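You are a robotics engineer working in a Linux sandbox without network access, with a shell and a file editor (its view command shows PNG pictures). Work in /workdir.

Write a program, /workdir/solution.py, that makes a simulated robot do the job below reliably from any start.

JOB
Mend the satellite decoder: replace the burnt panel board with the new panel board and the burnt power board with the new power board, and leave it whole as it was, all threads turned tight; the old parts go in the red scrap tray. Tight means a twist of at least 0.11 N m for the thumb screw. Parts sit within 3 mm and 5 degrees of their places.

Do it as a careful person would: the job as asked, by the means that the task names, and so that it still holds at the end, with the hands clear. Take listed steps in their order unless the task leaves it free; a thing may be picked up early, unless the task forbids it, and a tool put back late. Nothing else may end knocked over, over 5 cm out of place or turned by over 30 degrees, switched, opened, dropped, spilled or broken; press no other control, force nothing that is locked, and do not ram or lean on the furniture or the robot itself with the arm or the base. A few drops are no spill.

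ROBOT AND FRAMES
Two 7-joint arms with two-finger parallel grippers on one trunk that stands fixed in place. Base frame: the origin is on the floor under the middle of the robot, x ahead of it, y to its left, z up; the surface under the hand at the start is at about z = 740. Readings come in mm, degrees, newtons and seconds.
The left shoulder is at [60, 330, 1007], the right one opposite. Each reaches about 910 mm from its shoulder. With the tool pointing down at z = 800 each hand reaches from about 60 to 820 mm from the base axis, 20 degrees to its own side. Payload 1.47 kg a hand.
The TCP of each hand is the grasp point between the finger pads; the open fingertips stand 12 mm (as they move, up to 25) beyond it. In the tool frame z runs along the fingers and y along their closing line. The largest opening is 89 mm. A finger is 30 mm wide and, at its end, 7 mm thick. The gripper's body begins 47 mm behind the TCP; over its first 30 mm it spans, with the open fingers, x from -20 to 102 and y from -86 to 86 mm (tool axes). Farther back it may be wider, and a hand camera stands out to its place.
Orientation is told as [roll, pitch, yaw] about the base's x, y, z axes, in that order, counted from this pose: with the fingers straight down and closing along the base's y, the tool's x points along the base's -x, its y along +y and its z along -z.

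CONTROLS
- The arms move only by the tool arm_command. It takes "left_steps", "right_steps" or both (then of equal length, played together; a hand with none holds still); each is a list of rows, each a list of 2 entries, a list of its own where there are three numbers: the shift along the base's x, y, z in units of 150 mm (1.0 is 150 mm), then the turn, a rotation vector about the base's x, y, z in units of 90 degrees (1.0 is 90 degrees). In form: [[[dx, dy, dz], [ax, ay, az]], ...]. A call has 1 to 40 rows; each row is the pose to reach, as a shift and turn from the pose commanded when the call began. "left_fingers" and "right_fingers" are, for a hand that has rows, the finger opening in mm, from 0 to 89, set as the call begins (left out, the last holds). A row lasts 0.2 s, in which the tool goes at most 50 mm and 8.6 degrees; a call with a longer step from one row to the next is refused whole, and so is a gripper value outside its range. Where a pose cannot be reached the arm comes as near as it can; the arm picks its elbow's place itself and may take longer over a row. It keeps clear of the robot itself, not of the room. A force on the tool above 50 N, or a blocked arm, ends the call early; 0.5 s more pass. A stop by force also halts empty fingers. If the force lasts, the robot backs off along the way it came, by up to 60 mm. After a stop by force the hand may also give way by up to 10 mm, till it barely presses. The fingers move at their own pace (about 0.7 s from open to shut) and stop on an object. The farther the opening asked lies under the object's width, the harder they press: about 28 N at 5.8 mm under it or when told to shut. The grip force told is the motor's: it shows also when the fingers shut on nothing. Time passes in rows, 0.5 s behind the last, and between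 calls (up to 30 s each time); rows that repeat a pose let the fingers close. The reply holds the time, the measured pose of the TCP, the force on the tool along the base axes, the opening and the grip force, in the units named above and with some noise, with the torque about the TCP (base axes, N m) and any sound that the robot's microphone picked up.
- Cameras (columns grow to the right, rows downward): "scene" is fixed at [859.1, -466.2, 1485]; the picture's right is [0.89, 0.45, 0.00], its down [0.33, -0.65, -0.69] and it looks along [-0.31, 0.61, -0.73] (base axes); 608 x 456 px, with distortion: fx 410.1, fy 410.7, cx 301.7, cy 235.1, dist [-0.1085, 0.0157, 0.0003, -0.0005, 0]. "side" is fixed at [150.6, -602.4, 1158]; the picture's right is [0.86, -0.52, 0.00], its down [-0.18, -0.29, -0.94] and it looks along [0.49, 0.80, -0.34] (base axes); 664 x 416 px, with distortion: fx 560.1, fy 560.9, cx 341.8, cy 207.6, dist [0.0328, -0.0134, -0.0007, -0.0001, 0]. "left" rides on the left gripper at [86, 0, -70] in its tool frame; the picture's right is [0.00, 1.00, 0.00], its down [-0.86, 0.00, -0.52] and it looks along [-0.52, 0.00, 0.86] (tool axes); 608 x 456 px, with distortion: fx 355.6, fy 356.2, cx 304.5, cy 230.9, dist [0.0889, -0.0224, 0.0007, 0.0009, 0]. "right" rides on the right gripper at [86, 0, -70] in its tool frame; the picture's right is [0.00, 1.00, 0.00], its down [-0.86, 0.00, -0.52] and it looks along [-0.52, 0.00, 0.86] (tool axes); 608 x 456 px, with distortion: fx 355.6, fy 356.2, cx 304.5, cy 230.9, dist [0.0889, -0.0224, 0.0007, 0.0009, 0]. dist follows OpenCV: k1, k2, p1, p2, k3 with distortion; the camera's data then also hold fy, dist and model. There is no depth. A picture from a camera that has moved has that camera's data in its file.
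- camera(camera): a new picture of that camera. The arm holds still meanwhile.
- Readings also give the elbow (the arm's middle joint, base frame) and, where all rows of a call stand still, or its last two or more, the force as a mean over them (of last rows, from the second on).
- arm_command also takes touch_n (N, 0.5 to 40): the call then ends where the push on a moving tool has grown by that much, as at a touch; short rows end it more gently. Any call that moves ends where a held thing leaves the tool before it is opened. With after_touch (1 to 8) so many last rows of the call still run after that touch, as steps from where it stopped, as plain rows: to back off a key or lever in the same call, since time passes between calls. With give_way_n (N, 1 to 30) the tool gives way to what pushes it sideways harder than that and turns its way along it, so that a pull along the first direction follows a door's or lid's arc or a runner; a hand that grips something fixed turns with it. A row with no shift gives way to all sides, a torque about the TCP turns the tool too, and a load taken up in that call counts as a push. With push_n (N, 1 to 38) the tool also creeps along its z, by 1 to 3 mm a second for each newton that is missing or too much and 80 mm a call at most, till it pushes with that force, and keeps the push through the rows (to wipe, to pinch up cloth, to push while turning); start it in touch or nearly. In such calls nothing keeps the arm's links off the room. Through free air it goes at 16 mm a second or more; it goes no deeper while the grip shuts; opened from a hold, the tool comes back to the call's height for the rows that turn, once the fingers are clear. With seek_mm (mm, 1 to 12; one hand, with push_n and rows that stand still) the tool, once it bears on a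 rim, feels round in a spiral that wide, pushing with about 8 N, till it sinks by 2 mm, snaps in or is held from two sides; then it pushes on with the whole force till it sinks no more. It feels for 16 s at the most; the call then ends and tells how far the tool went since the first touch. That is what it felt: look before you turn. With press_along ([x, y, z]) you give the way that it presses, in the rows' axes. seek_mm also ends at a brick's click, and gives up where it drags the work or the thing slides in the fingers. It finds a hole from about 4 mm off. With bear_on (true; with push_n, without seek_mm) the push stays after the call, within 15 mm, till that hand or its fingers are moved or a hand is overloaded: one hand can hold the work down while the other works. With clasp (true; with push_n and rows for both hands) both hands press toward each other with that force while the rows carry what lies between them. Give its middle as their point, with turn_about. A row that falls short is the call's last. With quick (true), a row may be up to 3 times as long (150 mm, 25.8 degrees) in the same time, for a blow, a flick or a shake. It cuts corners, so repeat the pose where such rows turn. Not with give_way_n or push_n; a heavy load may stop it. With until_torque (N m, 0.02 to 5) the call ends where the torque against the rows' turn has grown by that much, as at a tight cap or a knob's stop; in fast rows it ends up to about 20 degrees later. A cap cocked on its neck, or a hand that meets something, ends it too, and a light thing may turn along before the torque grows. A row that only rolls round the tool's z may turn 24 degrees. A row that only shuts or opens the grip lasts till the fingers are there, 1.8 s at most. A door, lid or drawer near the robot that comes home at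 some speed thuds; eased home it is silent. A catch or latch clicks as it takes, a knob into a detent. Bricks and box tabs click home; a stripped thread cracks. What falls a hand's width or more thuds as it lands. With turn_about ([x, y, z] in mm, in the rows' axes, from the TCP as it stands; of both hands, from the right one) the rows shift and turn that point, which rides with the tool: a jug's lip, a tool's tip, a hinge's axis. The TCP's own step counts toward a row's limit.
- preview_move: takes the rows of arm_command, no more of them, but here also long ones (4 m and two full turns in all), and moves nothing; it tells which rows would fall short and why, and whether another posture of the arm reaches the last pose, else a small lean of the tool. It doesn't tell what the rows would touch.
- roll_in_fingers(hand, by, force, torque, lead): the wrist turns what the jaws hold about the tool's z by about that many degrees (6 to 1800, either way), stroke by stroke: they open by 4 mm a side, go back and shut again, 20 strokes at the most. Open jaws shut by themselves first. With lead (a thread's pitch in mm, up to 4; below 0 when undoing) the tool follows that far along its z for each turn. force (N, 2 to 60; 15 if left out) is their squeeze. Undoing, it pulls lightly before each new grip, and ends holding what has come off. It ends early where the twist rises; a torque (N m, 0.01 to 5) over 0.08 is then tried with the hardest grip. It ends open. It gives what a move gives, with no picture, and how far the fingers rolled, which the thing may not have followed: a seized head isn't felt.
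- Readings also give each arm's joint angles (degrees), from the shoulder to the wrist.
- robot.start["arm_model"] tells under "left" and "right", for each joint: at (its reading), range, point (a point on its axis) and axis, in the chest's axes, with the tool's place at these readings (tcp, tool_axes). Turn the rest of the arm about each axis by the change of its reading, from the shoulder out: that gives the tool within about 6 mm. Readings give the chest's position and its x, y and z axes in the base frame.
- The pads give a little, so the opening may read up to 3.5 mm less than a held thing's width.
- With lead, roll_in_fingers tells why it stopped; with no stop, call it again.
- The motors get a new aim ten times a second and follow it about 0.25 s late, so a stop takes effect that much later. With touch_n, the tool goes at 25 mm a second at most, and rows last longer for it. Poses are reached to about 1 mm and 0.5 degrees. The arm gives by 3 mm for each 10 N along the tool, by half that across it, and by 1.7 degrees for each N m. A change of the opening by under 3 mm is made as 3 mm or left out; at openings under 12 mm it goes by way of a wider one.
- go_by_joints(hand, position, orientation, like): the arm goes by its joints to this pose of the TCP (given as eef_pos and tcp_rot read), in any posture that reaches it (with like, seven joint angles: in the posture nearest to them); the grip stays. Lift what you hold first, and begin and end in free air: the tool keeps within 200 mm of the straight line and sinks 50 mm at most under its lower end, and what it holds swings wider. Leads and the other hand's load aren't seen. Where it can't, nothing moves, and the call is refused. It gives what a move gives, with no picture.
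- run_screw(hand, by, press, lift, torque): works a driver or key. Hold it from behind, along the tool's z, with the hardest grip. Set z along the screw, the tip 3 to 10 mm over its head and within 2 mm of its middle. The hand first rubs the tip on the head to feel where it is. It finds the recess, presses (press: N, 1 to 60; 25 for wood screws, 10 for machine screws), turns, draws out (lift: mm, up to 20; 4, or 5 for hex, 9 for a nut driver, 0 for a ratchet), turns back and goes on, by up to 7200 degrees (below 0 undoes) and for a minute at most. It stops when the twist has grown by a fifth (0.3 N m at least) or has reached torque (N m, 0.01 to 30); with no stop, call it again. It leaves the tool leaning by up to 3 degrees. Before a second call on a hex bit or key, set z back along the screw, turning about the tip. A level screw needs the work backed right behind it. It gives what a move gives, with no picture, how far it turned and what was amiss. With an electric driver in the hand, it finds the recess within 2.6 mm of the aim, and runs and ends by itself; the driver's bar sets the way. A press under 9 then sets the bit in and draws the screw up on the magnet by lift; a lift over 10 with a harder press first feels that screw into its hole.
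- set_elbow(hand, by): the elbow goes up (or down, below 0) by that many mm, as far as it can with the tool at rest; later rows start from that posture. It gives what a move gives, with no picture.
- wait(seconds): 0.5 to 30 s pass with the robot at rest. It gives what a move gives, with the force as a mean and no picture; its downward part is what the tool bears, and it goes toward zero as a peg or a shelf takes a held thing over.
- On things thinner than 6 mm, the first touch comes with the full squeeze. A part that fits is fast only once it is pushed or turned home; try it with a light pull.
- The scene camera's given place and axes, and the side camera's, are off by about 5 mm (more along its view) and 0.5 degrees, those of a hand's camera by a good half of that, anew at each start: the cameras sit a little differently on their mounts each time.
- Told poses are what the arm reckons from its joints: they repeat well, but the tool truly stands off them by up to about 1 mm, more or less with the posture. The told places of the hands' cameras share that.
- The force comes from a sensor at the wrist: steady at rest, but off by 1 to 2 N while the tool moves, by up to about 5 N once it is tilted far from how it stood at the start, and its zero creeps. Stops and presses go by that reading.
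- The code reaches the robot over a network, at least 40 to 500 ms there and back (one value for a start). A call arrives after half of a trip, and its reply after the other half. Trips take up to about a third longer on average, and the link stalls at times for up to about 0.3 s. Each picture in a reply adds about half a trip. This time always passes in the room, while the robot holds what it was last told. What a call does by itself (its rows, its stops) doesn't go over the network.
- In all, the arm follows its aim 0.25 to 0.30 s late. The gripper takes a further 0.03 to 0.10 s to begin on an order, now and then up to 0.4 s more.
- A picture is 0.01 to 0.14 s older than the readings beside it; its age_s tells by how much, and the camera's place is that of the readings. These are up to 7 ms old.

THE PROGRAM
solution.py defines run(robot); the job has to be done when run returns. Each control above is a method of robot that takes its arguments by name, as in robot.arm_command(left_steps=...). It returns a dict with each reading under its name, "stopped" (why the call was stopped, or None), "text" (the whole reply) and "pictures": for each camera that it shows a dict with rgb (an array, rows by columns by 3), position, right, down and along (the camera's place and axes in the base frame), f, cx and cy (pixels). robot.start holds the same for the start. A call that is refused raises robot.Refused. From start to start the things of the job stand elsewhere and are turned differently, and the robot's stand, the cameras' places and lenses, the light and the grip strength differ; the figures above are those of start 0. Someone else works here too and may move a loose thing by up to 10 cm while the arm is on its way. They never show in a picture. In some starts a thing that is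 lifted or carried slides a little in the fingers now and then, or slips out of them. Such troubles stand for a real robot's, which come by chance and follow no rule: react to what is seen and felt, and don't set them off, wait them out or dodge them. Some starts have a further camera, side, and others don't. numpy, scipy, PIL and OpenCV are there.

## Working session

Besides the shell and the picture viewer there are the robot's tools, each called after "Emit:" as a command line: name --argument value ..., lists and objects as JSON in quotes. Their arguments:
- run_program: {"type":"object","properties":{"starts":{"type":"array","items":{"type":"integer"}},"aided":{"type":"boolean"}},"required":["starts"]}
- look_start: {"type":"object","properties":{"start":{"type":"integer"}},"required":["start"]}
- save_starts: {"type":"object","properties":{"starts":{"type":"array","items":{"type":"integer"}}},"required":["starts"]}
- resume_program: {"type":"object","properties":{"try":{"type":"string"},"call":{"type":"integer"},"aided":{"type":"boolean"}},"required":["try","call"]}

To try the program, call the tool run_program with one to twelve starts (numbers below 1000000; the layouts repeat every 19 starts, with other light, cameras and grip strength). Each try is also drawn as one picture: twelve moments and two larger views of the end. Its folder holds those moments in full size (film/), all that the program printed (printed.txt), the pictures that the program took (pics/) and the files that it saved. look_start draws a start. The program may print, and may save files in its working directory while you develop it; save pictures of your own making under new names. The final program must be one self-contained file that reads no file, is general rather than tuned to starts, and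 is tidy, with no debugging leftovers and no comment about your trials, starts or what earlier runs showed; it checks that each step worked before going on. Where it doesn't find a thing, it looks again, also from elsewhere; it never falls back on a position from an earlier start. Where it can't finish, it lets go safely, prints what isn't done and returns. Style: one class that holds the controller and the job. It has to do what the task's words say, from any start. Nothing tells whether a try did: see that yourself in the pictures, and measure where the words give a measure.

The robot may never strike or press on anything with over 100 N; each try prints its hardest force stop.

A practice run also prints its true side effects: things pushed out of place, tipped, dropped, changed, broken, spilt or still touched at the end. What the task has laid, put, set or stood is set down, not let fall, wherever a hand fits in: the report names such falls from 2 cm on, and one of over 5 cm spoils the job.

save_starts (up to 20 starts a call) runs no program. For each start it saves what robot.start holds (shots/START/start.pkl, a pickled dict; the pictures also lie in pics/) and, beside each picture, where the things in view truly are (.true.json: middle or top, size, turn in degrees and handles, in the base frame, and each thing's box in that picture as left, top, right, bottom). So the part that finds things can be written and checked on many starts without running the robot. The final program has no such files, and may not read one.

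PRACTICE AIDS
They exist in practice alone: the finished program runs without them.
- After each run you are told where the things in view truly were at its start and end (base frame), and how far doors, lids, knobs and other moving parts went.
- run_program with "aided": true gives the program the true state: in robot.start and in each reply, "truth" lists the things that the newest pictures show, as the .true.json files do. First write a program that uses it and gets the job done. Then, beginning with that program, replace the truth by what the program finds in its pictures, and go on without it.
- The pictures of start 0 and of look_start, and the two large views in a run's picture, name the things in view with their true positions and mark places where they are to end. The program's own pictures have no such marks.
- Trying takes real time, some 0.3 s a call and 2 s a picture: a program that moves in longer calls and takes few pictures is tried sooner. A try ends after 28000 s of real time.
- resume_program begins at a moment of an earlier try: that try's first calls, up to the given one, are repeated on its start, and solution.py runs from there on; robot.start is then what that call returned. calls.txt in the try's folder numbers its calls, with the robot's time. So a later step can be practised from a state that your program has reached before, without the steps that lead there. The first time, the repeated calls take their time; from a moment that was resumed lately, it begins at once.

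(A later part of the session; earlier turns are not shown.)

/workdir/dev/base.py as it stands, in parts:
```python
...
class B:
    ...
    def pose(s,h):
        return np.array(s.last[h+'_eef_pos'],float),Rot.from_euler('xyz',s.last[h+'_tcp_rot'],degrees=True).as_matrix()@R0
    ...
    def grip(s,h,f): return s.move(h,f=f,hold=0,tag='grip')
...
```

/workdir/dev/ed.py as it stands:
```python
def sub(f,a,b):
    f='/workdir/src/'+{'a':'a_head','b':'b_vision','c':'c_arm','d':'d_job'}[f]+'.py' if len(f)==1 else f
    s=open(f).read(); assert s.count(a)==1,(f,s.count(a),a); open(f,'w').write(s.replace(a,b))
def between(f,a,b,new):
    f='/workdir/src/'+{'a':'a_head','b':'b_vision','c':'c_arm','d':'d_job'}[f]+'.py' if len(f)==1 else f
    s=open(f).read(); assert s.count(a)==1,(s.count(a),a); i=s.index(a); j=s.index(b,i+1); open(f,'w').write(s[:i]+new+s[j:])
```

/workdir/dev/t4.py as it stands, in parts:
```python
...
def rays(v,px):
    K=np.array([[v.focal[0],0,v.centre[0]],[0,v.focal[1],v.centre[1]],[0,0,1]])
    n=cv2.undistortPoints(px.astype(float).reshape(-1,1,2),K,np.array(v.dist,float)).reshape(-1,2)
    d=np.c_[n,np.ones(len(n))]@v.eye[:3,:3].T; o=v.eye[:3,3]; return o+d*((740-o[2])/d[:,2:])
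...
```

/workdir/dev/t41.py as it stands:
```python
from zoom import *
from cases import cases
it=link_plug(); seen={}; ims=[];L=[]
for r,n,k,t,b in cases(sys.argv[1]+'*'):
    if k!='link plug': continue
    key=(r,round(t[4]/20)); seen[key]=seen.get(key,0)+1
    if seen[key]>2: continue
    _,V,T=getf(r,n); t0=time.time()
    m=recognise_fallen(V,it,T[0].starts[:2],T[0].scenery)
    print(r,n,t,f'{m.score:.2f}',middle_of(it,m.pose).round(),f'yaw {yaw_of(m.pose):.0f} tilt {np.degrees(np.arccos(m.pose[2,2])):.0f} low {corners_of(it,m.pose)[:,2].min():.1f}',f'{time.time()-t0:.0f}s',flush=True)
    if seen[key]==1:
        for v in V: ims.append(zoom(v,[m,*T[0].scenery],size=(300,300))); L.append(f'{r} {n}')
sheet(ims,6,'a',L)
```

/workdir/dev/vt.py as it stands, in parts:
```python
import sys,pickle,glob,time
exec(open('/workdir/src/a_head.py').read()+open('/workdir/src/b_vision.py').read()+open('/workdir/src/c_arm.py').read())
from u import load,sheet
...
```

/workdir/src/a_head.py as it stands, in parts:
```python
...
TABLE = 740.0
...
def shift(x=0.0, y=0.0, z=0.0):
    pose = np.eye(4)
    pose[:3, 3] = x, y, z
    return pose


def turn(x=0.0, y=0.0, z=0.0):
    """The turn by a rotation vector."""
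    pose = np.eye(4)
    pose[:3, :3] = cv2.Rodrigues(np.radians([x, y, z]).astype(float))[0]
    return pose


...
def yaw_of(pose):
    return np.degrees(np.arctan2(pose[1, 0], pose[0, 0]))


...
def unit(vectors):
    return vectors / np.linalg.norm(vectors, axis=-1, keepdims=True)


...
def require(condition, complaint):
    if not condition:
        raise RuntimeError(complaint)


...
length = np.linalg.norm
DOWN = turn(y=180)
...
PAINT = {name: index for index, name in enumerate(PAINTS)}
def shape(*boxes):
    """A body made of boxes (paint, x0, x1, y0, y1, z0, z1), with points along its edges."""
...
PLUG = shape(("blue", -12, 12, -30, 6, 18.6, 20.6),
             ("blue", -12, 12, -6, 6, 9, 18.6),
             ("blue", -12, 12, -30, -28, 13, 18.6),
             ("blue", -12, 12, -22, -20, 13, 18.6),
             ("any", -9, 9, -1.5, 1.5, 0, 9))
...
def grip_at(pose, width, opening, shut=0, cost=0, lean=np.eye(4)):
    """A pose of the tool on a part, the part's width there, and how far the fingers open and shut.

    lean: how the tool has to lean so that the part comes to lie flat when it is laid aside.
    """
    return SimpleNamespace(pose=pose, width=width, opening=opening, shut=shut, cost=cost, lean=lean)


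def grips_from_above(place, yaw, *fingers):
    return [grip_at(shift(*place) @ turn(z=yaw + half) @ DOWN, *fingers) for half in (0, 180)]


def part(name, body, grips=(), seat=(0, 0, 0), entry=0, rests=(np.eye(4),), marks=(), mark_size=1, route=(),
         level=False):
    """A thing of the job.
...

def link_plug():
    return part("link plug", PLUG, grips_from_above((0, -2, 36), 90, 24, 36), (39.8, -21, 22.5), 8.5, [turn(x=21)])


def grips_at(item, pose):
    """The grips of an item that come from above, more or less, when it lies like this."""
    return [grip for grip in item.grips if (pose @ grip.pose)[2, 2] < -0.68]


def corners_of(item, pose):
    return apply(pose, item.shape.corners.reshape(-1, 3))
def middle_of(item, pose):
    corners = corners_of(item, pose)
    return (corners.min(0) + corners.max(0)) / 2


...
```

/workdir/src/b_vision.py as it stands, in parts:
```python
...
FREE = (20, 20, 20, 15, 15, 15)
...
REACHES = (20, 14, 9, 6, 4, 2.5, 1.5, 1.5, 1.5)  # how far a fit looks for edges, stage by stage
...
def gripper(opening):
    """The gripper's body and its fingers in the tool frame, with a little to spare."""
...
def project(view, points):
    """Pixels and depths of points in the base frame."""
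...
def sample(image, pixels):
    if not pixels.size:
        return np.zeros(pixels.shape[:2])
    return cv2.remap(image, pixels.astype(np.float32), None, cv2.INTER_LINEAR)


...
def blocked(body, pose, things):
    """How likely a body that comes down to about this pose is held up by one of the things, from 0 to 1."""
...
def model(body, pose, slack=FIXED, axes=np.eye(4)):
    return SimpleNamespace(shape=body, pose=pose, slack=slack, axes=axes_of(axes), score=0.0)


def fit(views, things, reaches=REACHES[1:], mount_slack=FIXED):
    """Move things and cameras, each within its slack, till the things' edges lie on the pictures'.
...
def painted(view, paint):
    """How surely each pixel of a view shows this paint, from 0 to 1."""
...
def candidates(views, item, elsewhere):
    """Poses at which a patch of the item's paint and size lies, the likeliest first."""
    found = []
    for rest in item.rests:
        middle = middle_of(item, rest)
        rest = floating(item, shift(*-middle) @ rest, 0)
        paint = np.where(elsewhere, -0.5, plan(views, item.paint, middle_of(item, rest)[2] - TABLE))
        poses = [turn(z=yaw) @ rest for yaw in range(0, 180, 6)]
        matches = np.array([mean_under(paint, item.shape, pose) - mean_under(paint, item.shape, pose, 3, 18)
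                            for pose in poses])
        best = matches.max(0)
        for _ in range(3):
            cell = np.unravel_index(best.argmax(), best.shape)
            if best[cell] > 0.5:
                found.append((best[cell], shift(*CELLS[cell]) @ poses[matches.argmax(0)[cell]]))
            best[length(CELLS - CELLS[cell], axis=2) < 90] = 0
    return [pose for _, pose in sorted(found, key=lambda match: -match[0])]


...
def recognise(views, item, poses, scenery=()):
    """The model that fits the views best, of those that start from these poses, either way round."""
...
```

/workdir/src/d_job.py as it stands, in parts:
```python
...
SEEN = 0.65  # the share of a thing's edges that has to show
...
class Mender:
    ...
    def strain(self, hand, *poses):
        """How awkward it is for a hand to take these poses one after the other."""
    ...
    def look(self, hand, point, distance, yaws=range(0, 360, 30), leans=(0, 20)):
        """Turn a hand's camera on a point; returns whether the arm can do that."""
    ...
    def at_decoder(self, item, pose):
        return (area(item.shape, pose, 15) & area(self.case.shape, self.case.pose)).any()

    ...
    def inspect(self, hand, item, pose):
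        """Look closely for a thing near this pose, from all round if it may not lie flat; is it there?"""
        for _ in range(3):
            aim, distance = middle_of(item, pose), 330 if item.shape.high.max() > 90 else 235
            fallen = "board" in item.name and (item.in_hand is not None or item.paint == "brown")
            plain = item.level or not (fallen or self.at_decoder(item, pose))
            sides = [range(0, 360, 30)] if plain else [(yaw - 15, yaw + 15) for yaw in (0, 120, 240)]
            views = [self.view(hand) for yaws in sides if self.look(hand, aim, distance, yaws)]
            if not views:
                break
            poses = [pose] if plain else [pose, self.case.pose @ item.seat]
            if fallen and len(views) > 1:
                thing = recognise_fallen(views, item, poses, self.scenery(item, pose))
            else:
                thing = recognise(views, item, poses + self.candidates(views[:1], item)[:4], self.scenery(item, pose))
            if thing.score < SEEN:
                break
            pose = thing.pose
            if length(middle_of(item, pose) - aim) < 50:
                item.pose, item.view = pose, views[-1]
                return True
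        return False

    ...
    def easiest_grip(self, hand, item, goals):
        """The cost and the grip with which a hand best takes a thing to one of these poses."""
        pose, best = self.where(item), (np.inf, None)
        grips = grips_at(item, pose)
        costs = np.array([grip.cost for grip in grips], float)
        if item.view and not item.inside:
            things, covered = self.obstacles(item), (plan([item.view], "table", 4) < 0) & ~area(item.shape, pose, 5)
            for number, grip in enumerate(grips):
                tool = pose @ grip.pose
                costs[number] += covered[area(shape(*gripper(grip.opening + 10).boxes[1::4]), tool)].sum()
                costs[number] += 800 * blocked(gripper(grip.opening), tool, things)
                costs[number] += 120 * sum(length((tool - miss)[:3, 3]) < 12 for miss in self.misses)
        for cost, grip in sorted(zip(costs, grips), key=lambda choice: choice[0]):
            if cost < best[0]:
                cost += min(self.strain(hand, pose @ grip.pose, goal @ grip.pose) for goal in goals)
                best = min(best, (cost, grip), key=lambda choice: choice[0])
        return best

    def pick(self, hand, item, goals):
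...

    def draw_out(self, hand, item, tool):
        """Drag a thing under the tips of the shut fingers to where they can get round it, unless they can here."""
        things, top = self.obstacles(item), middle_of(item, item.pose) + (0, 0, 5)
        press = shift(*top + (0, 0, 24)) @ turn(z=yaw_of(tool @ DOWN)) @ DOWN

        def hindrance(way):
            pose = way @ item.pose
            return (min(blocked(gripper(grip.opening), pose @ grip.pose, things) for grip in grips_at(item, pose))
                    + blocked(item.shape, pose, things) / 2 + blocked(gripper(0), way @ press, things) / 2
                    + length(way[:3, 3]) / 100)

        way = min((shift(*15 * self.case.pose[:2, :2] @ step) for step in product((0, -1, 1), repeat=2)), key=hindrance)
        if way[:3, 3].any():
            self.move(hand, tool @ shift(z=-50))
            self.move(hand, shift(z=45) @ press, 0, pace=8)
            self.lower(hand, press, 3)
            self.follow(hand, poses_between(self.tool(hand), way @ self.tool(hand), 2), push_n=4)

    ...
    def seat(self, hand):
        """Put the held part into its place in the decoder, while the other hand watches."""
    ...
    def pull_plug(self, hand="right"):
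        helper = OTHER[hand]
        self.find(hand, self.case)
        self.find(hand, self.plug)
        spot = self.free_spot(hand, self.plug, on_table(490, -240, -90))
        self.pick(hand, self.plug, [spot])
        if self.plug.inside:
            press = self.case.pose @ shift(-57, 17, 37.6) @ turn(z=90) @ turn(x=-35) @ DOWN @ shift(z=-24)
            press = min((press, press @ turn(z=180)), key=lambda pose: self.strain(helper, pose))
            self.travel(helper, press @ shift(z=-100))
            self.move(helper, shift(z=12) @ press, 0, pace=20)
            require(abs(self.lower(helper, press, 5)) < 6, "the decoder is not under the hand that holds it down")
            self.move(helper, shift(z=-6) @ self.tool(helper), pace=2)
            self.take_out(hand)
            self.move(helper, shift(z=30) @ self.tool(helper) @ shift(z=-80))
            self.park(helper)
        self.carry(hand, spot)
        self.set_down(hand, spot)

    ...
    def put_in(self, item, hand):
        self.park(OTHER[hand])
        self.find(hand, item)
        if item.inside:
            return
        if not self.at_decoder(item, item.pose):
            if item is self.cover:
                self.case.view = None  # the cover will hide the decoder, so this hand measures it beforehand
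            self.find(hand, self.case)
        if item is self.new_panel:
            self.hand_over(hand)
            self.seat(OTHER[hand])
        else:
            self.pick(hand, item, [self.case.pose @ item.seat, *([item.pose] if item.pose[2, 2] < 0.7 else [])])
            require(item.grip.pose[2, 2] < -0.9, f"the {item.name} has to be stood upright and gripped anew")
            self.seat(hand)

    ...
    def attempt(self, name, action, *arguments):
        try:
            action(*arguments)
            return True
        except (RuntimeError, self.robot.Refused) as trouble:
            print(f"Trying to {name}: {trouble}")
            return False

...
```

```bash
cd /workdir && cp src_041/b_vision.py src/b_vision.py && cat >> src/b_vision.py <<'E'


def recognise_tumbled(views, item, poses, scenery):
    """The model of a small part of one paint, from the poses at which it is as wide all round as its patch in each view."""
    around = np.mgrid[-120:120, -120:120, 15:16].reshape(3, 240, 240).T + (*poses[0][:2, 3], TABLE)
    ways, ends = [], []
    for view in views:
        patches = ndimage.label(sample(view.open * painted(view, item.paint), project(view, around)[0]) > 0.5)[0]
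        patch = around[patches == np.bincount(patches.ravel(), patches.ravel() > 0).argmax()]
        for angle in range(0, 360, 20):
            ways.append(unit(np.cross(patch.mean(0) - view.eye[:3, 3], turn(z=angle)[:3, 0])))
            ends.append((patch @ ways[-1]).max())
    turns = Rotation.random(10000, 0).as_matrix()
    corners = item.shape.corners[item.shape.paint == PAINT[item.paint]].reshape(-1, 3)
    places, misfits = np.linalg.lstsq(ways, (ends - (ways @ turns @ corners.T).max(2)).T, rcond=None)[:2]
    things = [model(item.shape, np.block([[turns[k], places[:, [k]]], [0, 0, 0, 1]]), FREE)
              for k in np.argsort(misfits)[:10]]
    for thing in things:
        fit(views, [thing, *scenery], REACHES[4:])
        print(middle_of(item,thing.pose).round(),round(thing.score,2),round(yaw_of(thing.pose)),np.degrees(np.arccos(thing.pose[2,2])).round())
    print(np.sort(misfits)[:10])
    return max(things, key=lambda thing: thing.score)
E
cd dev; sed -i 's/recognise_fallen/recognise_tumbled/' t41.py; python t41.py 047
```

```text
[ 405. -223.  751.] 1.0 27 179.0
[ 405. -223.  751.] 1.0 27 179.0
[ 405. -223.  751.] 0.99 27 179.0
[ 406. -222.  739.] 0.65 -154 17.0
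[ 405. -222.  750.] 0.82 -153 175.0
[ 404. -222.  743.] 0.58 36 38.0
[ 405. -223.  751.] 1.0 27 179.0
[ 404. -222.  748.] 0.75 -153 159.0
[ 405. -222.  750.] 0.82 -153 175.0
[ 406. -222.  740.] 0.73 -153 28.0
[178.   179.6  184.92 186.27 190.96 208.98 211.65 215.57 217.2  218.31]
047_start85 126 (405.0, -222.0, 750.0, 27.0, 180) 1.00 [ 405. -223.  751.] yaw 27 tilt 179 low 740.4 3s
[ 439. -157.  756.] 0.6 -173 97.0
[ 436. -159.  757.] 0.61 40 96.0
[ 439. -153.  757.] 0.51 9 76.0
[ 439. -157.  756.] 0.63 -175 98.0
[ 439. -154.  754.] 0.58 -4 81.0
[ 440. -163.  753.] 0.59 5 93.0
[ 440. -163.  753.] 0.6 3 93.0
[ 439. -154.  754.] 0.55 -5 80.0
[ 438. -153.  760.] 0.59 -122 80.0
[ 440. -162.  754.] 0.61 13 90.0
[218.52 229.2  229.22 236.77 239.83 249.07 255.65 259.14 261.42 262.3 ]
047_start86 226 (440.0, -162.0, 752.0, -21.0, 90) 0.63 [ 439. -157.  756.] yaw -175 tilt 98 low 737.0 3s
[ 440. -157.  756.] 0.65 180 102.0
[ 437. -159.  756.] 0.59 35 96.0
[ 437. -153.  759.] 0.27 29 85.0
[ 438. -163.  754.] 0.59 11 90.0
[ 439. -154.  754.] 0.61 -1 81.0
[ 438. -163.  753.] 0.58 7 91.0
[ 437. -153.  757.] 0.51 -133 79.0
[ 438. -163.  753.] 0.6 3 93.0
[ 436. -153.  756.] 0.52 -134 80.0
[ 441. -157.  756.] 0.68 175 101.0
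[230.17 235.43 243.2  255.1  256.34 257.27 261.4  267.07 267.58 268.99]
047_start86 243 (440.0, -162.0, 752.0, -21.0, 90) 0.68 [ 441. -157.  756.] yaw 175 tilt 101 low 737.4 3s
[412. -23. 774.] 0.85 91 124.0
[412. -23. 774.] 0.84 90 122.0
[410. -22. 779.] 0.83 -88 145.0
[412. -22. 772.] 0.84 92 125.0
[410. -21. 780.] 0.78 -88 147.0
[412. -22. 774.] 0.84 90 121.0
[412. -23. 774.] 0.89 100 126.0
[411. -22. 772.] 0.83 91 126.0
[407. -22. 773.] 0.92 91 48.0
[408. -23. 776.] 0.79 -85 141.0
[112.04 116.44 117.11 117.28 118.83 126.01 132.49 135.8  139.9  140.81]
047_start88 126 (405.0, -22.0, 770.0, -89.0, 46) 0.92 [407. -22. 773.] yaw 91 tilt 48 low 757.2 2s
[411. -22. 773.] 0.82 91 127.0
[409. -21. 777.] 0.83 -86 139.0
[411. -22. 773.] 0.82 91 126.0
[411. -22. 773.] 0.81 90 125.0
[411. -22. 774.] 0.84 91 126.0
[411. -22. 774.] 0.83 91 126.0
[411. -22. 773.] 0.81 91 126.0
[408. -22. 776.] 0.79 -87 140.0
[409. -21. 777.] 0.83 -87 139.0
[409. -22. 771.] 0.97 -89 44.0
[109.25 110.03 114.19 120.83 122.91 128.48 131.88 137.82 138.89 142.75]
047_start88 148 (405.0, -22.0, 770.0, -89.0, 46) 0.97 [409. -22. 771.] yaw -89 tilt 44 low 752.3 2s
[ 392. -206.  752.] 0.59 -145 175.0
[ 392. -205.  749.] 0.98 -143 20.0
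[ 392. -205.  750.] 0.99 -143 20.0
[ 392. -205.  749.] 0.98 -143 20.0
[ 392. -206.  754.] 0.78 36 170.0
[ 393. -206.  744.] 0.77 35 10.0
[ 392. -205.  745.] 0.79 35 15.0
[ 392. -206.  753.] 0.62 -145 177.0
[ 391. -206.  752.] 0.55 37 170.0
[ 391. -206.  751.] 0.56 32 161.0
[210.89 216.18 217.89 220.99 223.26 223.43 223.63 226.42 231.81 232.49]
047_start89 196 (393.0, -205.0, 745.0, -143.0, 21) 0.99 [ 392. -205.  750.] yaw -143 tilt 20 low 738.5 3s
[ 470. -160.  738.] 0.78 -170 25.0
[ 470. -160.  738.] 0.78 -167 28.0
[ 470. -160.  738.] 0.77 -167 28.0
[ 471. -160.  748.] 0.74 -171 156.0
[ 471. -160.  748.] 0.71 -171 156.0
[ 470. -159.  740.] 0.81 10 21.0
[ 470. -159.  740.] 0.8 10 22.0
[ 471. -160.  748.] 0.72 -171 156.0
[ 470. -160.  738.] 0.77 -170 27.0
[ 470. -159.  739.] 0.78 10 21.0
[227.33 235.14 238.62 240.89 241.13 242.26 243.85 249.21 253.18 253.86]
047_start90 126 (471.0, -160.0, 750.0, 10.0, 180) 0.81 [ 470. -159.  740.] yaw 10 tilt 21 low 727.2 3s
```

```bash
cd /workdir && cat > /tmp/e.py <<'E'
from ed import *
between('b','    turns = Rotation.random(10000','    return max(things, key=lambda thing: thing.score)','''    corners = item.shape.corners[item.shape.paint == PAINT[item.paint]].reshape(-1, 3)
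    guesses = np.tile(np.eye(4), (20000, 1, 1))
    guesses[:, :3, :3] = Rotation.random(len(guesses), 0).as_matrix()
    gaps = ends - (ways @ guesses[:, :3, :3] @ corners.T).max(2) - BIAS
    places, misfits = np.linalg.lstsq(ways, gaps.T, rcond=None)[:2]
    guesses[:, :3, 3], things = places.T, []
    for _ in range(20):
        best = guesses[misfits.argmin()]; m = misfits.min()
        misfits[length((guesses - best)[:, :3, :3], axis=(1, 2)) < 0.7] = np.inf
        things.append(model(item.shape, best, FREE))
        fit(views, [things[-1], *scenery], REACHES[4:])
        thing=things[-1]
        if thing.score>.8 or _==0: print('    ',_,round(m),middle_of(item,thing.pose).round(),round(thing.score,2),round(yaw_of(thing.pose)),np.degrees(np.arccos(thing.pose[2,2])).round())
''')
E
PYTHONPATH=$PYTHONPATH:/workdir/dev python /tmp/e.py; cd dev; sed -i 's/ - BIAS/ - 0.8/' ../src/b_vision.py; python t41.py 047
```

```text
     0 285 [ 406. -222.  740.] 0.72 -153 29.0
     3 314 [ 405. -222.  750.] 0.82 -154 175.0
     5 349 [ 405. -222.  750.] 0.84 -153 174.0
     10 374 [ 405. -223.  751.] 0.99 27 178.0
047_start85 126 (405.0, -222.0, 750.0, 27.0, 180) 0.99 [ 405. -223.  751.] yaw 27 tilt 178 low 740.1 6s
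     0 253 [ 439. -153.  757.] 0.51 9 76.0
     17 545 [ 438. -157.  752.] 0.88 77 90.0
047_start86 226 (440.0, -162.0, 752.0, -21.0, 90) 0.88 [ 438. -157.  752.] yaw 77 tilt 90 low 740.2 6s
     0 267 [ 437. -153.  759.] 0.27 29 85.0
     18 575 [ 439. -157.  752.] 0.85 103 91.0
047_start86 243 (440.0, -162.0, 752.0, -21.0, 90) 0.85 [ 439. -157.  752.] yaw 103 tilt 91 low 740.3 6s
     0 47 [410. -22. 780.] 0.79 -88 147.0
     1 63 [412. -22. 773.] 0.82 90 123.0
     2 92 [409. -22. 771.] 0.97 -89 45.0
     3 107 [407. -22. 773.] 0.92 91 48.0
     6 222 [409. -22. 776.] 0.85 -86 143.0
     7 225 [409. -22. 771.] 0.93 -90 45.0
     8 228 [412. -23. 774.] 0.9 100 127.0
     10 262 [410. -23. 772.] 0.93 -79 46.0
     11 294 [408. -23. 774.] 0.87 99 47.0
     15 438 [409. -22. 770.] 0.93 -87 43.0
     16 445 [412. -22. 775.] 0.88 96 122.0
     19 477 [408. -22. 771.] 0.9 -90 51.0
047_start88 126 (405.0, -22.0, 770.0, -89.0, 46) 0.97 [409. -22. 771.] yaw -89 tilt 45 low 752.5 4s
     0 51 [408. -22. 776.] 0.79 -87 140.0
     1 60 [411. -22. 773.] 0.81 91 126.0
     2 92 [406. -22. 774.] 0.9 90 46.0
     3 100 [409. -22. 771.] 0.97 -89 44.0
     4 210 [409. -22. 771.] 0.87 -90 44.0
     5 220 [410. -23. 780.] 0.81 -93 140.0
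     6 223 [408. -23. 775.] 0.85 -78 139.0
     7 244 [411. -22. 774.] 0.9 100 129.0
     8 260 [407. -22. 773.] 0.88 92 48.0
     9 269 [409. -22. 771.] 1.0 -87 44.0
     11 291 [406. -22. 774.] 0.8 86 48.0
     13 381 [409. -22. 771.] 0.96 -88 44.0
     16 419 [407. -21. 774.] 0.9 90 49.0
     18 519 [409. -22. 771.] 0.97 -90 44.0
047_start88 148 (405.0, -22.0, 770.0, -89.0, 46) 1.00 [409. -22. 771.] yaw -87 tilt 44 low 752.1 4s
     0 280 [ 392. -205.  749.] 0.98 -143 20.0
047_start89 196 (393.0, -205.0, 745.0, -143.0, 21) 0.98 [ 392. -205.  749.] yaw -143 tilt 20 low 738.3 6s
     0 268 [ 468. -162.  742.] 0.55 80 78.0
     10 362 [ 470. -159.  740.] 0.81 10 23.0
     11 385 [ 471. -160.  748.] 0.91 8 165.0
     16 444 [ 471. -160.  750.] 0.92 9 176.0
047_start90 126 (471.0, -160.0, 750.0, 10.0, 180) 0.92 [ 471. -160.  750.] yaw 9 tilt 176 low 739.4 6s
```

```bash
cd /workdir && cat > /tmp/e.py <<'E'
from ed import *
between('b','        patch = around[patches','    corners = item.shape.corners[item.shape.paint','''        rays = around[patches == np.bincount(patches.ravel(), patches.ravel() > 0).argmax()] - view.eye[:3, 3]
        ahead = unit(rays.mean(0))
        for angle in range(0, 360, 20):
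            aside = unit(np.cross(ahead, turn(z=angle)[:3, 0]))
            ways.append(aside - ahead * (rays @ aside / (rays @ ahead)).max())
            ends.append(ways[-1] @ view.eye[:3, 3])
''')
sub('b',' - 0.8\n','\n')
E
PYTHONPATH=$PYTHONPATH:/workdir/dev python /tmp/e.py; cd dev; sed -i 's/thing.score>.8 or/thing.score>.87 or/' ../src/b_vision.py; python t41.py 047
```

```text
     0 97 [ 406. -222.  737.] 0.71 -153 14.0
     1 106 [ 405. -223.  751.] 0.99 27 179.0
     5 149 [ 405. -223.  751.] 0.99 27 178.0
     13 279 [ 405. -223.  751.] 0.98 27 179.0
     15 289 [ 405. -223.  751.] 1.0 27 179.0
047_start85 126 (405.0, -222.0, 750.0, 27.0, 180) 1.00 [ 405. -223.  751.] yaw 27 tilt 179 low 740.5 6s
     0 212 [ 439. -154.  757.] 0.42 11 75.0
     12 348 [ 438. -157.  752.] 0.88 78 90.0
047_start86 226 (440.0, -162.0, 752.0, -21.0, 90) 0.88 [ 438. -157.  752.] yaw 78 tilt 90 low 740.2 6s
     0 237 [ 440. -154.  755.] 0.39 22 86.0
047_start86 243 (440.0, -162.0, 752.0, -21.0, 90) 0.79 [ 439. -157.  752.] yaw 110 tilt 98 low 739.4 6s
     0 35 [410. -21. 779.] 0.84 -88 139.0
     2 52 [409. -22. 771.] 0.97 -89 45.0
     3 70 [407. -22. 774.] 0.91 91 49.0
     4 150 [409. -22. 771.] 0.97 -88 45.0
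     5 189 [408. -23. 775.] 0.88 -81 136.0
     6 217 [408. -23. 774.] 0.9 98 45.0
     8 226 [412. -23. 774.] 0.89 99 127.0
     14 344 [409. -22. 771.] 0.98 -89 45.0
047_start88 126 (405.0, -22.0, 770.0, -89.0, 46) 0.98 [409. -22. 771.] yaw -89 tilt 45 low 752.5 4s
     0 29 [408. -22. 776.] 0.8 -87 134.0
     2 69 [409. -22. 771.] 0.97 -89 44.0
     3 86 [407. -21. 774.] 0.88 90 49.0
     4 202 [407. -22. 773.] 0.91 92 48.0
     5 202 [409. -22. 771.] 0.97 -90 44.0
     8 226 [411. -22. 774.] 0.9 100 129.0
     9 234 [409. -22. 771.] 0.98 -87 44.0
     18 445 [409. -22. 771.] 0.98 -89 44.0
047_start88 148 (405.0, -22.0, 770.0, -89.0, 46) 0.98 [409. -22. 771.] yaw -87 tilt 44 low 752.1 4s
     0 137 [ 392. -206.  753.] 0.68 -146 172.0
     2 151 [ 392. -205.  750.] 0.98 -143 20.0
     8 243 [ 393. -205.  749.] 0.94 -143 20.0
     15 300 [ 393. -205.  750.] 0.99 -142 21.0
047_start89 196 (393.0, -205.0, 745.0, -143.0, 21) 0.99 [ 393. -205.  750.] yaw -142 tilt 21 low 738.9 6s
     0 125 [ 471. -161.  750.] 0.83 -172 175.0
     2 145 [ 471. -161.  749.] 0.93 9 172.0
     9 188 [ 471. -160.  751.] 0.97 9 178.0
     10 189 [ 471. -160.  749.] 0.91 9 171.0
     16 231 [ 471. -160.  748.] 0.91 -171 164.0
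     19 261 [ 470. -160.  751.] 0.95 10 179.0
047_start90 126 (471.0, -160.0, 750.0, 10.0, 180) 0.97 [ 471. -160.  751.] yaw 9 tilt 178 low 739.9 6s
```

View /workdir/v/a.png

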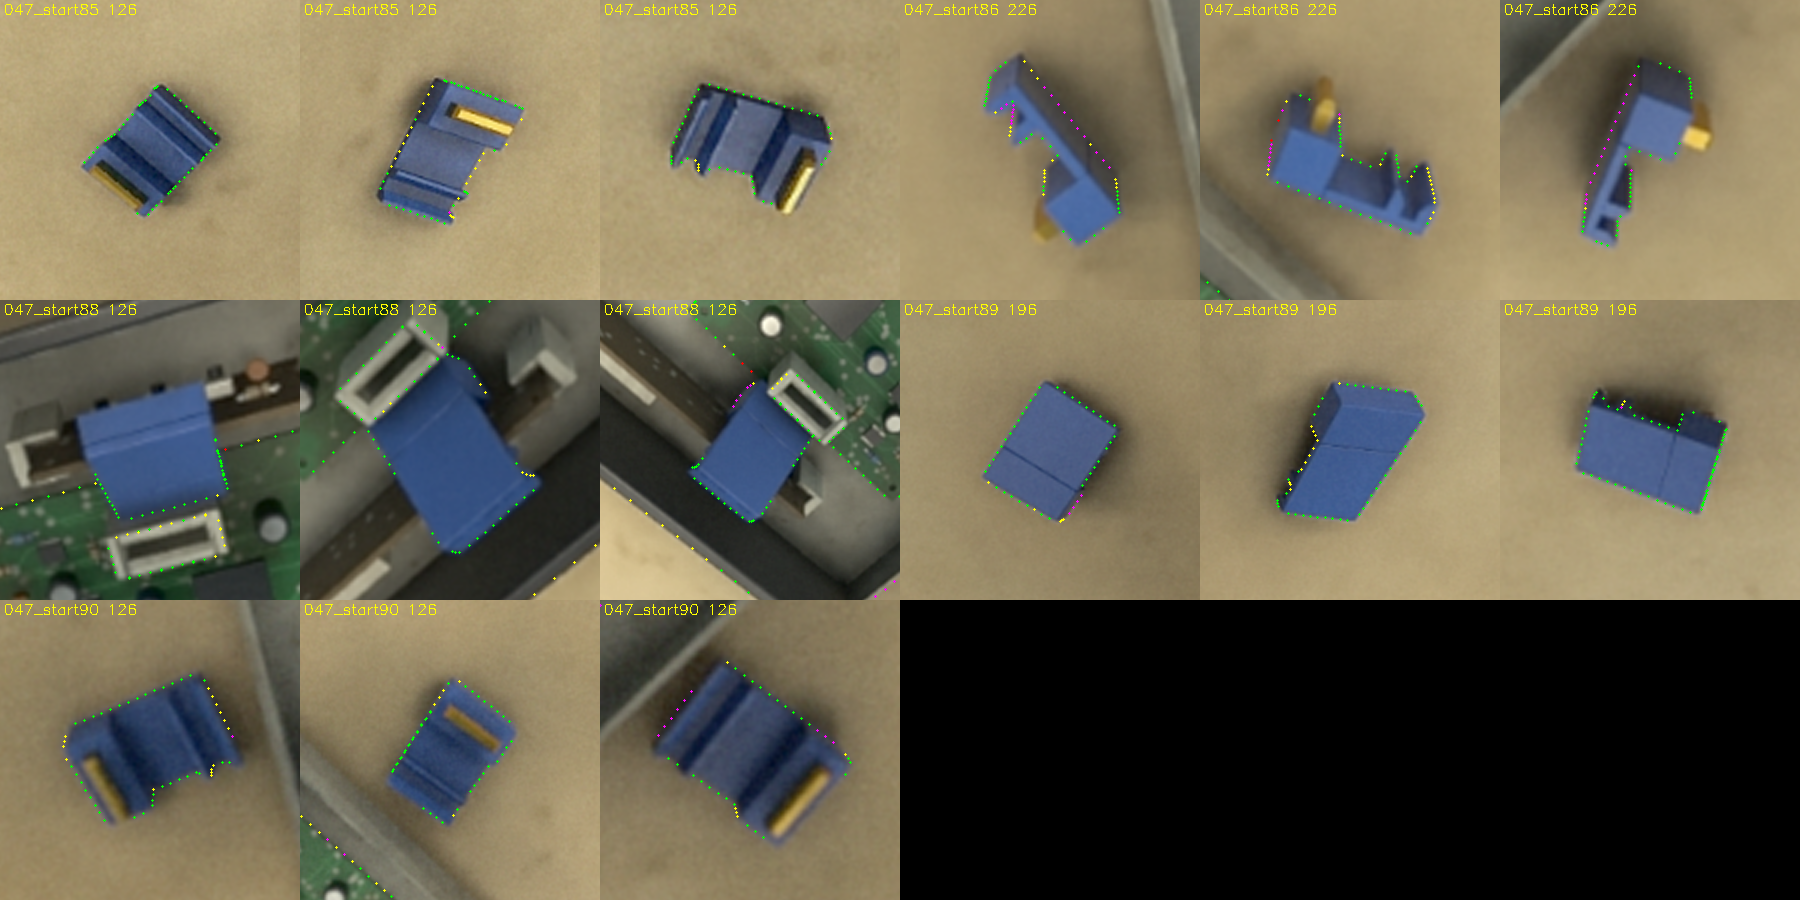

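```bash
cd /workdir/dev; sed -i 's/thing.score>.87 or _==0/thing.score>.85 and _<99/' ../src/b_vision.py; for m in '(cool > 0.03) \& (cool - warm > 0.16)' 'cool > 0.1'; do sed -i "s/\"blue\": [(c].*,$/\"blue\": $m,/" ../src/b_vision.py; grep '"blue"' ../src/b_vision.py; python t41.py 047 | awk '/^047/{print; n=0; next} n++<2'; done
```

```text
             "blue": (cool > 0.03) & (cool - warm > 0.16),
     1 92 [ 405. -223.  751.] 0.99 27 179.0
     5 128 [ 405. -223.  751.] 0.99 27 178.0
047_start85 126 (405.0, -222.0, 750.0, 27.0, 180) 1.00 [ 405. -223.  751.] yaw 27 tilt 179 low 740.5 6s
     0 170 [ 438. -157.  752.] 0.88 72 90.0
047_start86 226 (440.0, -162.0, 752.0, -21.0, 90) 0.88 [ 438. -157.  752.] yaw 72 tilt 90 low 740.2 6s
047_start86 243 (440.0, -162.0, 752.0, -21.0, 90) 0.79 [ 439. -157.  752.] yaw 110 tilt 98 low 739.3 6s
     2 65 [409. -22. 771.] 0.96 -89 45.0
     3 80 [407. -22. 774.] 0.91 91 49.0
047_start88 126 (405.0, -22.0, 770.0, -89.0, 46) 0.98 [409. -22. 771.] yaw -87 tilt 45 low 752.3 4s
     2 61 [409. -22. 771.] 0.97 -89 44.0
     3 88 [406. -22. 774.] 0.9 90 46.0
047_start88 148 (405.0, -22.0, 770.0, -89.0, 46) 0.98 [409. -22. 771.] yaw -87 tilt 44 low 752.1 4s
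     2 152 [ 392. -205.  750.] 0.98 -143 20.0
     7 236 [ 393. -205.  749.] 0.94 -143 20.0
047_start89 196 (393.0, -205.0, 745.0, -143.0, 21) 0.98 [ 392. -205.  750.] yaw -143 tilt 20 low 738.4 6s
     4 117 [ 471. -161.  750.] 0.93 9 174.0
     8 147 [ 470. -160.  751.] 0.94 10 178.0
047_start90 126 (471.0, -160.0, 750.0, 10.0, 180) 0.97 [ 471. -160.  751.] yaw 9 tilt 177 low 739.4 6s
             "blue": cool > 0.1,
     1 77 [ 405. -223.  751.] 0.99 27 179.0
     5 128 [ 405. -223.  751.] 0.99 27 178.0
047_start85 126 (405.0, -222.0, 750.0, 27.0, 180) 1.00 [ 405. -223.  751.] yaw 27 tilt 179 low 740.5 6s
     0 104 [ 438. -157.  752.] 0.87 71 90.0
047_start86 226 (440.0, -162.0, 752.0, -21.0, 90) 0.87 [ 438. -157.  752.] yaw 71 tilt 90 low 740.2 6s
047_start86 243 (440.0, -162.0, 752.0, -21.0, 90) 0.79 [ 439. -157.  752.] yaw 110 tilt 98 low 739.3 6s
     2 67 [409. -22. 771.] 0.96 -89 45.0
     3 77 [407. -22. 774.] 0.91 91 49.0
047_start88 126 (405.0, -22.0, 770.0, -89.0, 46) 0.98 [409. -22. 771.] yaw -87 tilt 45 low 752.3 4s
     2 60 [409. -22. 771.] 0.97 -89 44.0
     3 94 [407. -21. 774.] 0.9 90 49.0
047_start88 148 (405.0, -22.0, 770.0, -89.0, 46) 0.98 [409. -22. 771.] yaw -87 tilt 44 low 752.2 4s
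     2 144 [ 392. -205.  750.] 0.98 -143 20.0
     6 226 [ 393. -205.  749.] 0.94 -143 20.0
047_start89 196 (393.0, -205.0, 745.0, -143.0, 21) 0.98 [ 392. -205.  750.] yaw -143 tilt 20 low 738.4 6s
     3 106 [ 471. -161.  750.] 0.93 9 173.0
     6 127 [ 471. -160.  748.] 0.9 -172 163.0
047_start90 126 (471.0, -160.0, 750.0, 10.0, 180) 0.97 [ 471. -160.  751.] yaw 9 tilt 177 low 739.5 6s
```

```bash
cd /workdir && sed -i '/^        thing=things\[-1\]/d; /if thing.score>.85/d; s/; m = misfits.min()//; s/"blue": cool > 0.1,/"blue": cool > 0.12,/' src/b_vision.py && cat > /tmp/e.py <<'E'
from ed import *
s=open('/workdir/src/b_vision.py').read(); i=s.index('def recognise_tumbled(')
open('/workdir/src/b_vision.py','w').write(s[:i]+'''def tumbled(views, item, near):
    """Poses, any way up, at which a small part is as wide in every direction as the patch of its paint in each view."""
    around = np.mgrid[-120:120, -120:120, 15:16].reshape(3, 240, 240).T + (*near[:2], TABLE)
    ways, ends = [], []
    for view in views:
        patches = ndimage.label(sample(view.open * painted(view, item.paint), project(view, around)[0]) > 0.5)[0]
        rays = around[patches == np.bincount(patches.ravel(), patches.ravel() > 0).argmax()] - view.eye[:3, 3]
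        ahead = unit(rays.mean(0))
        for angle in range(0, 360, 20):
            aside = unit(np.cross(ahead, turn(z=angle)[:3, 0]))
            ways.append(aside - ahead * (rays @ aside / (rays @ ahead)).max())
            ends.append(ways[-1] @ view.eye[:3, 3])
    corners = item.shape.corners[item.shape.paint == PAINT[item.paint]].reshape(-1, 3)
    guesses = np.tile(np.eye(4), (20000, 1, 1))
    guesses[:, :3, :3] = Rotation.random(len(guesses), 0).as_matrix()
    places, misfits = np.linalg.lstsq(ways, (ends - (ways @ guesses[:, :3, :3] @ corners.T).max(2)).T, rcond=None)[:2]
    guesses[:, :3, 3] = places.T
    for _ in range(16):
        best = guesses[misfits.argmin()]
        misfits[length((guesses - best)[:, :3, :3], axis=(1, 2)) < 0.7] = np.inf
        yield best


def recognise_plug(views, plug, poses, scenery):
    things = [model(plug.shape, pose, FREE) for pose in (*poses, *tumbled(views, plug, poses[0][:3, 3]))]
    for thing in things:
        fit(views, [thing, *scenery], REACHES[3:])
    return max(things, key=lambda thing: thing.score)
''')
between('a','def link_plug():','def grips_at','''def link_plug():
    grips = grips_from_above((0, -2, 36), 90, 24, 36)
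    for side, roll in product(range(0, 360, 90), (25, 50, 75, 100, 130, 160)):
        width, places = (24, (-12, -26, 0)) if side % 180 else (36, (-12,))
        grips += [grip_at(shift(0, y, 16) @ turn(z=side) @ turn(y=roll) @ shift(-3, 0, 21.5) @ DOWN, width, width + 9,
                          cost=150 + roll + abs(y + 12), lean=turn(y=min(roll, 65))) for y in places]
    return part("link plug", PLUG, grips, (39.8, -21, 22.5), 8.5, [turn(x=21), turn(y=90)])


''')
between('d','            fallen = "board" in','            if thing.score < SEEN:','''            fallen = item.paint == "brown" or (item.in_hand is not None and item not in (self.case, self.cover))
            plain = item.level or not (fallen or self.at_decoder(item, pose))
            sides = [range(0, 360, 30)] if plain else [(yaw - 15, yaw + 15) for yaw in (0, 120, 240)]
            views = [self.view(hand) for yaws in sides if self.look(hand, aim, distance, yaws)]
            if not views:
                break
            poses, scenery = [pose] if plain else [pose, self.case.pose @ item.seat], self.scenery(item, pose)
            if fallen and len(views) > 1:
                thing = (recognise_plug if item is self.plug else recognise_fallen)(views, item, poses, scenery)
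            else:
                thing = recognise(views, item, poses + self.candidates(views[:1], item)[:4], scenery)
'''.replace('item not in (self.case, self.cover)','small'))
sub('d','''        for _ in range(3):
            aim, distance = middle_of(item, pose), 330 if item.shape.high.max() > 90 else 235
''','''        small = item.shape.high.max() < 90
        for _ in range(3):
            aim, distance = middle_of(item, pose), 235 if small else 330
''')
sub('d','''                cost += min(self.strain(hand, pose @ grip.pose, goal @ grip.pose) for goal in goals)
''','''                cost += min(self.strain(hand, pose @ grip.pose) + 300,  # it can be laid aside and gripped anew
                            *[self.strain(hand, pose @ grip.pose, goal @ grip.pose) for goal in goals])
''')
sub('d','''    def draw_out(self''','''    def pick_upright(self, hand, item, goal):
        self.pick(hand, item, [goal])
        require(item.grip.pose[2, 2] < -0.99, f"the {item.name} has to be stood upright and gripped anew")

    def draw_out(self''')
sub('d','self.pick(hand, self.plug, [spot])','self.pick_upright(hand, self.plug, spot)')
between('d','            self.pick(hand, item, [self.case.pose @ item.seat, *','            self.seat(hand)','''            self.pick_upright(hand, item, self.case.pose @ item.seat)
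''')
sub('d','''            return (min(blocked(gripper(grip.opening), pose @ grip.pose, things) for grip in grips_at(item, pose))
                    + blocked(item.shape, pose, things) / 2 + blocked(gripper(0), way @ press, things) / 2
                    + length(way[:3, 3]) / 100)
''','''            grips = [blocked(gripper(grip.opening), pose @ grip.pose, things) for grip in grips_at(item, pose)]
            return (min(grips, default=1) + length(way[:3, 3]) / 100
                    + blocked(item.shape, pose, things) / 2 + blocked(gripper(0), way @ press, things) / 2)
''')
sub('d','except (RuntimeError, self.robot.Refused) as trouble','except (RuntimeError, ValueError, self.robot.Refused) as trouble')
E
PYTHONPATH=$PYTHONPATH:/workdir/dev python /tmp/e.py; ls runs/047_start{85,86,88,90}/state_{11,21}*; python build.py dev resume=047_start85:117 last=6 troubles=6
```

```text
runs/047_start85/state_117.pkl
runs/047_start86/state_113.pkl
runs/047_start86/state_219.pkl
runs/047_start88/state_117.pkl
runs/047_start88/state_211.pkl
runs/047_start90/state_117.pklls: cannot access 'runs/047_start85/state_21*': No such file or directory
ls: cannot access 'runs/047_start90/state_21*': No such file or directory
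```

Emit:
resume_program --try "047_start85" --call 117 --aided true

```text
start 85: the program ran to its end; ended at 414 s after 67 calls; force stops 0; side effects: none; picture: runs/048_start85/film.png
truly, at the start (base frame, mm): decoder base middle [515.0, -5.0, 763.0], turned -76.0 degrees; new power board middle [507.0, 449.0, 752.0], turned 38.0 degrees; new panel board middle [444.0, 244.0, 745.0], turned -25.0 degrees; vented cover middle [515.0, -5.0, 774.0], turned -76.0 degrees; thumb screw middle [547.0, 103.0, 789.0], turned -76.0 degrees; thumb screw middle [594.0, -87.0, 789.0], turned -76.0 degrees; red scrap tray top [650.0, -310.0, 744.0], turned -90.0 degrees; scrap tray middle [650.0, -310.0, 754.0], turned -90.0 degrees
truly, at the end (base frame, mm): decoder base middle [452.0, -21.0, 763.0], turned -90.0 degrees; new power board middle [507.0, 449.0, 752.0], turned 38.0 degrees; new panel board middle [444.0, 244.0, 745.0], turned -25.0 degrees; vented cover middle [627.0, -20.0, 764.0], turned -89.0 degrees; link plug middle [474.0, -240.0, 745.0], turned -90.0 degrees; thumb screw middle [682.0, 79.0, 779.0], turned -51.0 degrees; thumb screw middle [684.0, -117.0, 779.0], turned -48.0 degrees; burnt panel board middle [400.0, -21.0, 765.0], turned -90.0 degrees; burnt power board middle [468.0, 34.0, 766.0], turned -90.0 degrees; red scrap tray top [650.0, -310.0, 744.0], turned -90.0 degrees; scrap tray middle [650.0, -310.0, 754.0], turned -90.0 degrees; decoder leaflet middle [830.0, 42.0, 873.0], turned -90.0 degrees
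The decoder is mended.
clock 414.0 calls 184
```

```bash
cd /workdir && W=130 dev/lg 048_start85 117 400 'swing|look>|fit confirm|scrap tray|rise|clear_hands' | grep -v '^ T [^l]' | head -70; python build.py dev resume=047_start88:117 last=6 troubles=6
```

```text
 T link plug [(405, -222, 750, 27, 180)]
 recognise decoder 1 1s 0.98 0.39 [450.1 -21.9 740. ] yaw -89.8 tilt [0. 0.]
135 t323 pick>move r 427.5 -211.4 806.9 | -1 -20 -153 F -0.1 0.3 0.4 Tz 0.01 w 45.2 0 q 1 -6 
136 t327 pick>feel r 413.8 -217.3 767.4 | -1 -20 -153 F -0.4 0.2 1.2 Tz 0.01 w 45.2 0 q 1 -6 TOUCH
137 t328 take_hold>set_fingers r 414.5 -217.3 768.5 | -1 -20 -153 F -1.1 -0.6 3.8 Tz 0.0 w 36.1 28 q 1 -6 
!!!!! 137 RuntimeError('the link plug has to be stood upright and gripped anew')
===== draw the hands clear 137
139 t330 carry>move r 413.8 -217.3 793.5 | -1 -20 -153 F -0.3 0.0 0.2 Tz 0.01 w 36.1 28 q 1 -7 
 T link plug [(404, -222, 775, 27, 180)]
 T link plug [(401, -242, 778, 89, 95)]
141 t336 set_down>lower r 399.7 -259.7 763.8 | 0 65 -93 F -0.4 -0.2 1.5 Tz -0.04 w 36.1 28 q -25 -169 TOUCH
 T link plug [(400, -238, 754, 77, 99)]
142 t337 let_go>set_fingers r 399.6 -259.7 763.8 | 0 65 -93 F -0.4 -0.1 0.6 Tz -0.04 w 44.5 0 q -25 -169 
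 T link plug [(400, -240, 752, -46, 90)]
===== pull the link plug 144
 recognise decoder 1 1s 0.99 0.38 [450.2 -21.6 740. ] yaw -89.8 tilt [0. 0.]
156 t361 pick>move r 401.3 -216.3 815.6 | 0 -14 -95 F -0.1 0.5 0.5 Tz 0.0 w 45.2 0 q -1 -47 
157 t364 pick>feel r 400.7 -227.8 772.1 | 0 -14 -95 F -0.2 0.2 0.6 Tz 0.0 w 45.2 0 q -3 -45 
158 t366 take_hold>set_fingers r 400.6 -227.8 772.1 | 0 -14 -95 F 0.1 0.1 0.2 Tz -0.01 w 36.1 28 q -3 -45 
 T link plug [(399, -240, 752, -27, 90)]
!!!!! 158 RuntimeError('the link plug has to be stood upright and gripped anew')
===== draw the hands clear 158
 T link plug [(399, -240, 752, -42, 90)]
160 t368 carry>move r 401.1 -227.9 798.9 | 0 -14 -95 F 0.0 0.4 0.3 Tz -0.01 w 36.1 28 q -2 -48 
 T link plug [(400, -240, 779, -77, 90)]
 T link plug [(393, -245, 778, -65, 11)]
162 t374 set_down>lower r 399.9 -259.3 767.5 | 0 65 -66 F 0.1 0.0 1.6 Tz 0.01 w 36.1 28 q -18 -167 TOUCH
 T link plug [(393, -244, 751, -65, 11)]
163 t375 let_go>set_fingers r 399.8 -259.3 767.4 | 0 65 -66 F -0.1 0.1 0.5 Tz 0.01 w 45.2 0 q -18 -167 
 T link plug [(392, -247, 745, -66, 21)]
===== pull the link plug 165
 recognise decoder 1 1s 0.98 0.41 [450.1 -21.7 740. ] yaw -89.8 tilt [0. 0.]
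177 t399 pick>move r 377.4 -253.8 814.8 | 1 21 -156 F -0.3 0.2 0.6 Tz -0.04 w 36.5 0 q -7 -22 
178 t403 pick>feel r 391.8 -247.0 772.9 | 1 21 -155 F 0.0 0.2 0.3 Tz -0.03 w 36.5 0 q -79 -12 
179 t404 take_hold>set_fingers r 391.7 -247.0 772.8 | 1 21 -155 F 0.0 0.3 0.4 Tz -0.03 w 23.9 28 q -79 -12 
180 t406 carry>move r 391.9 -247.5 800.0 | 1 21 -155 F -0.1 0.2 0.2 Tz -0.04 w 23.9 27 q -17 -23 
 T link plug [(392, -248, 773, -66, 21)]
181 t409 pull_plug>carry r 488.0 -239.6 802.8 | 0 0 180 F -0.1 0.0 0.2 Tz -0.01 w 23.9 28 q 0 12 
 T link plug [(478, -240, 777, -91, 1)]
182 t411 set_down>lower r 487.6 -239.7 775.4 | 0 0 180 F -0.2 0.3 0.9 Tz -0.02 w 23.9 28 q 4 13 TOUCH
 T link plug [(478, -239, 750, -91, 1)]
183 t412 let_go>set_fingers r 487.5 -239.8 775.4 | 0 0 180 F -0.6 0.3 0.5 Tz -0.02 w 36.1 0 q 4 13 
 T link plug [(474, -240, 745, -90, 21)]
```

Emit:
resume_program --try "047_start88" --call 117 --aided true

```text
start 88: the program ran to its end; ended at 369 s after 40 calls; force stops 0; side effects: none; picture: runs/049_start88/film.png
truly, at the start (base frame, mm): decoder base middle [656.0, 67.0, 763.0], turned -81.0 degrees; new power board middle [724.0, 311.0, 752.0], turned -109.0 degrees; new panel board middle [630.0, 521.0, 744.0], turned 80.0 degrees; vented cover middle [657.0, 67.0, 774.0], turned -81.0 degrees; thumb screw middle [698.0, 173.0, 789.0], turned -81.0 degrees; thumb screw middle [728.0, -21.0, 789.0], turned -81.0 degrees; red scrap tray top [700.0, -210.0, 744.0], turned -90.0 degrees; scrap tray middle [700.0, -210.0, 754.0], turned -90.0 degrees
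truly, at the end (base frame, mm): decoder base middle [452.0, 15.0, 763.0], turned -89.0 degrees; new power board middle [724.0, 311.0, 752.0], turned -109.0 degrees; new panel board middle [630.0, 521.0, 744.0], turned 80.0 degrees; vented cover middle [627.0, 17.0, 764.0], turned -89.0 degrees; link plug middle [472.0, -240.0, 745.0], turned -90.0 degrees; thumb screw middle [682.0, 117.0, 779.0], turned -50.0 degrees; thumb screw middle [686.0, -79.0, 779.0], turned -48.0 degrees; burnt panel board middle [401.0, 14.0, 765.0], turned -89.0 degrees; burnt power board middle [467.0, 71.0, 766.0], turned -89.0 degrees; red scrap tray top [700.0, -210.0, 744.0], turned -90.0 degrees; scrap tray middle [700.0, -210.0, 754.0], turned -90.0 degrees
The decoder is mended.
clock 369.2 calls 157
```

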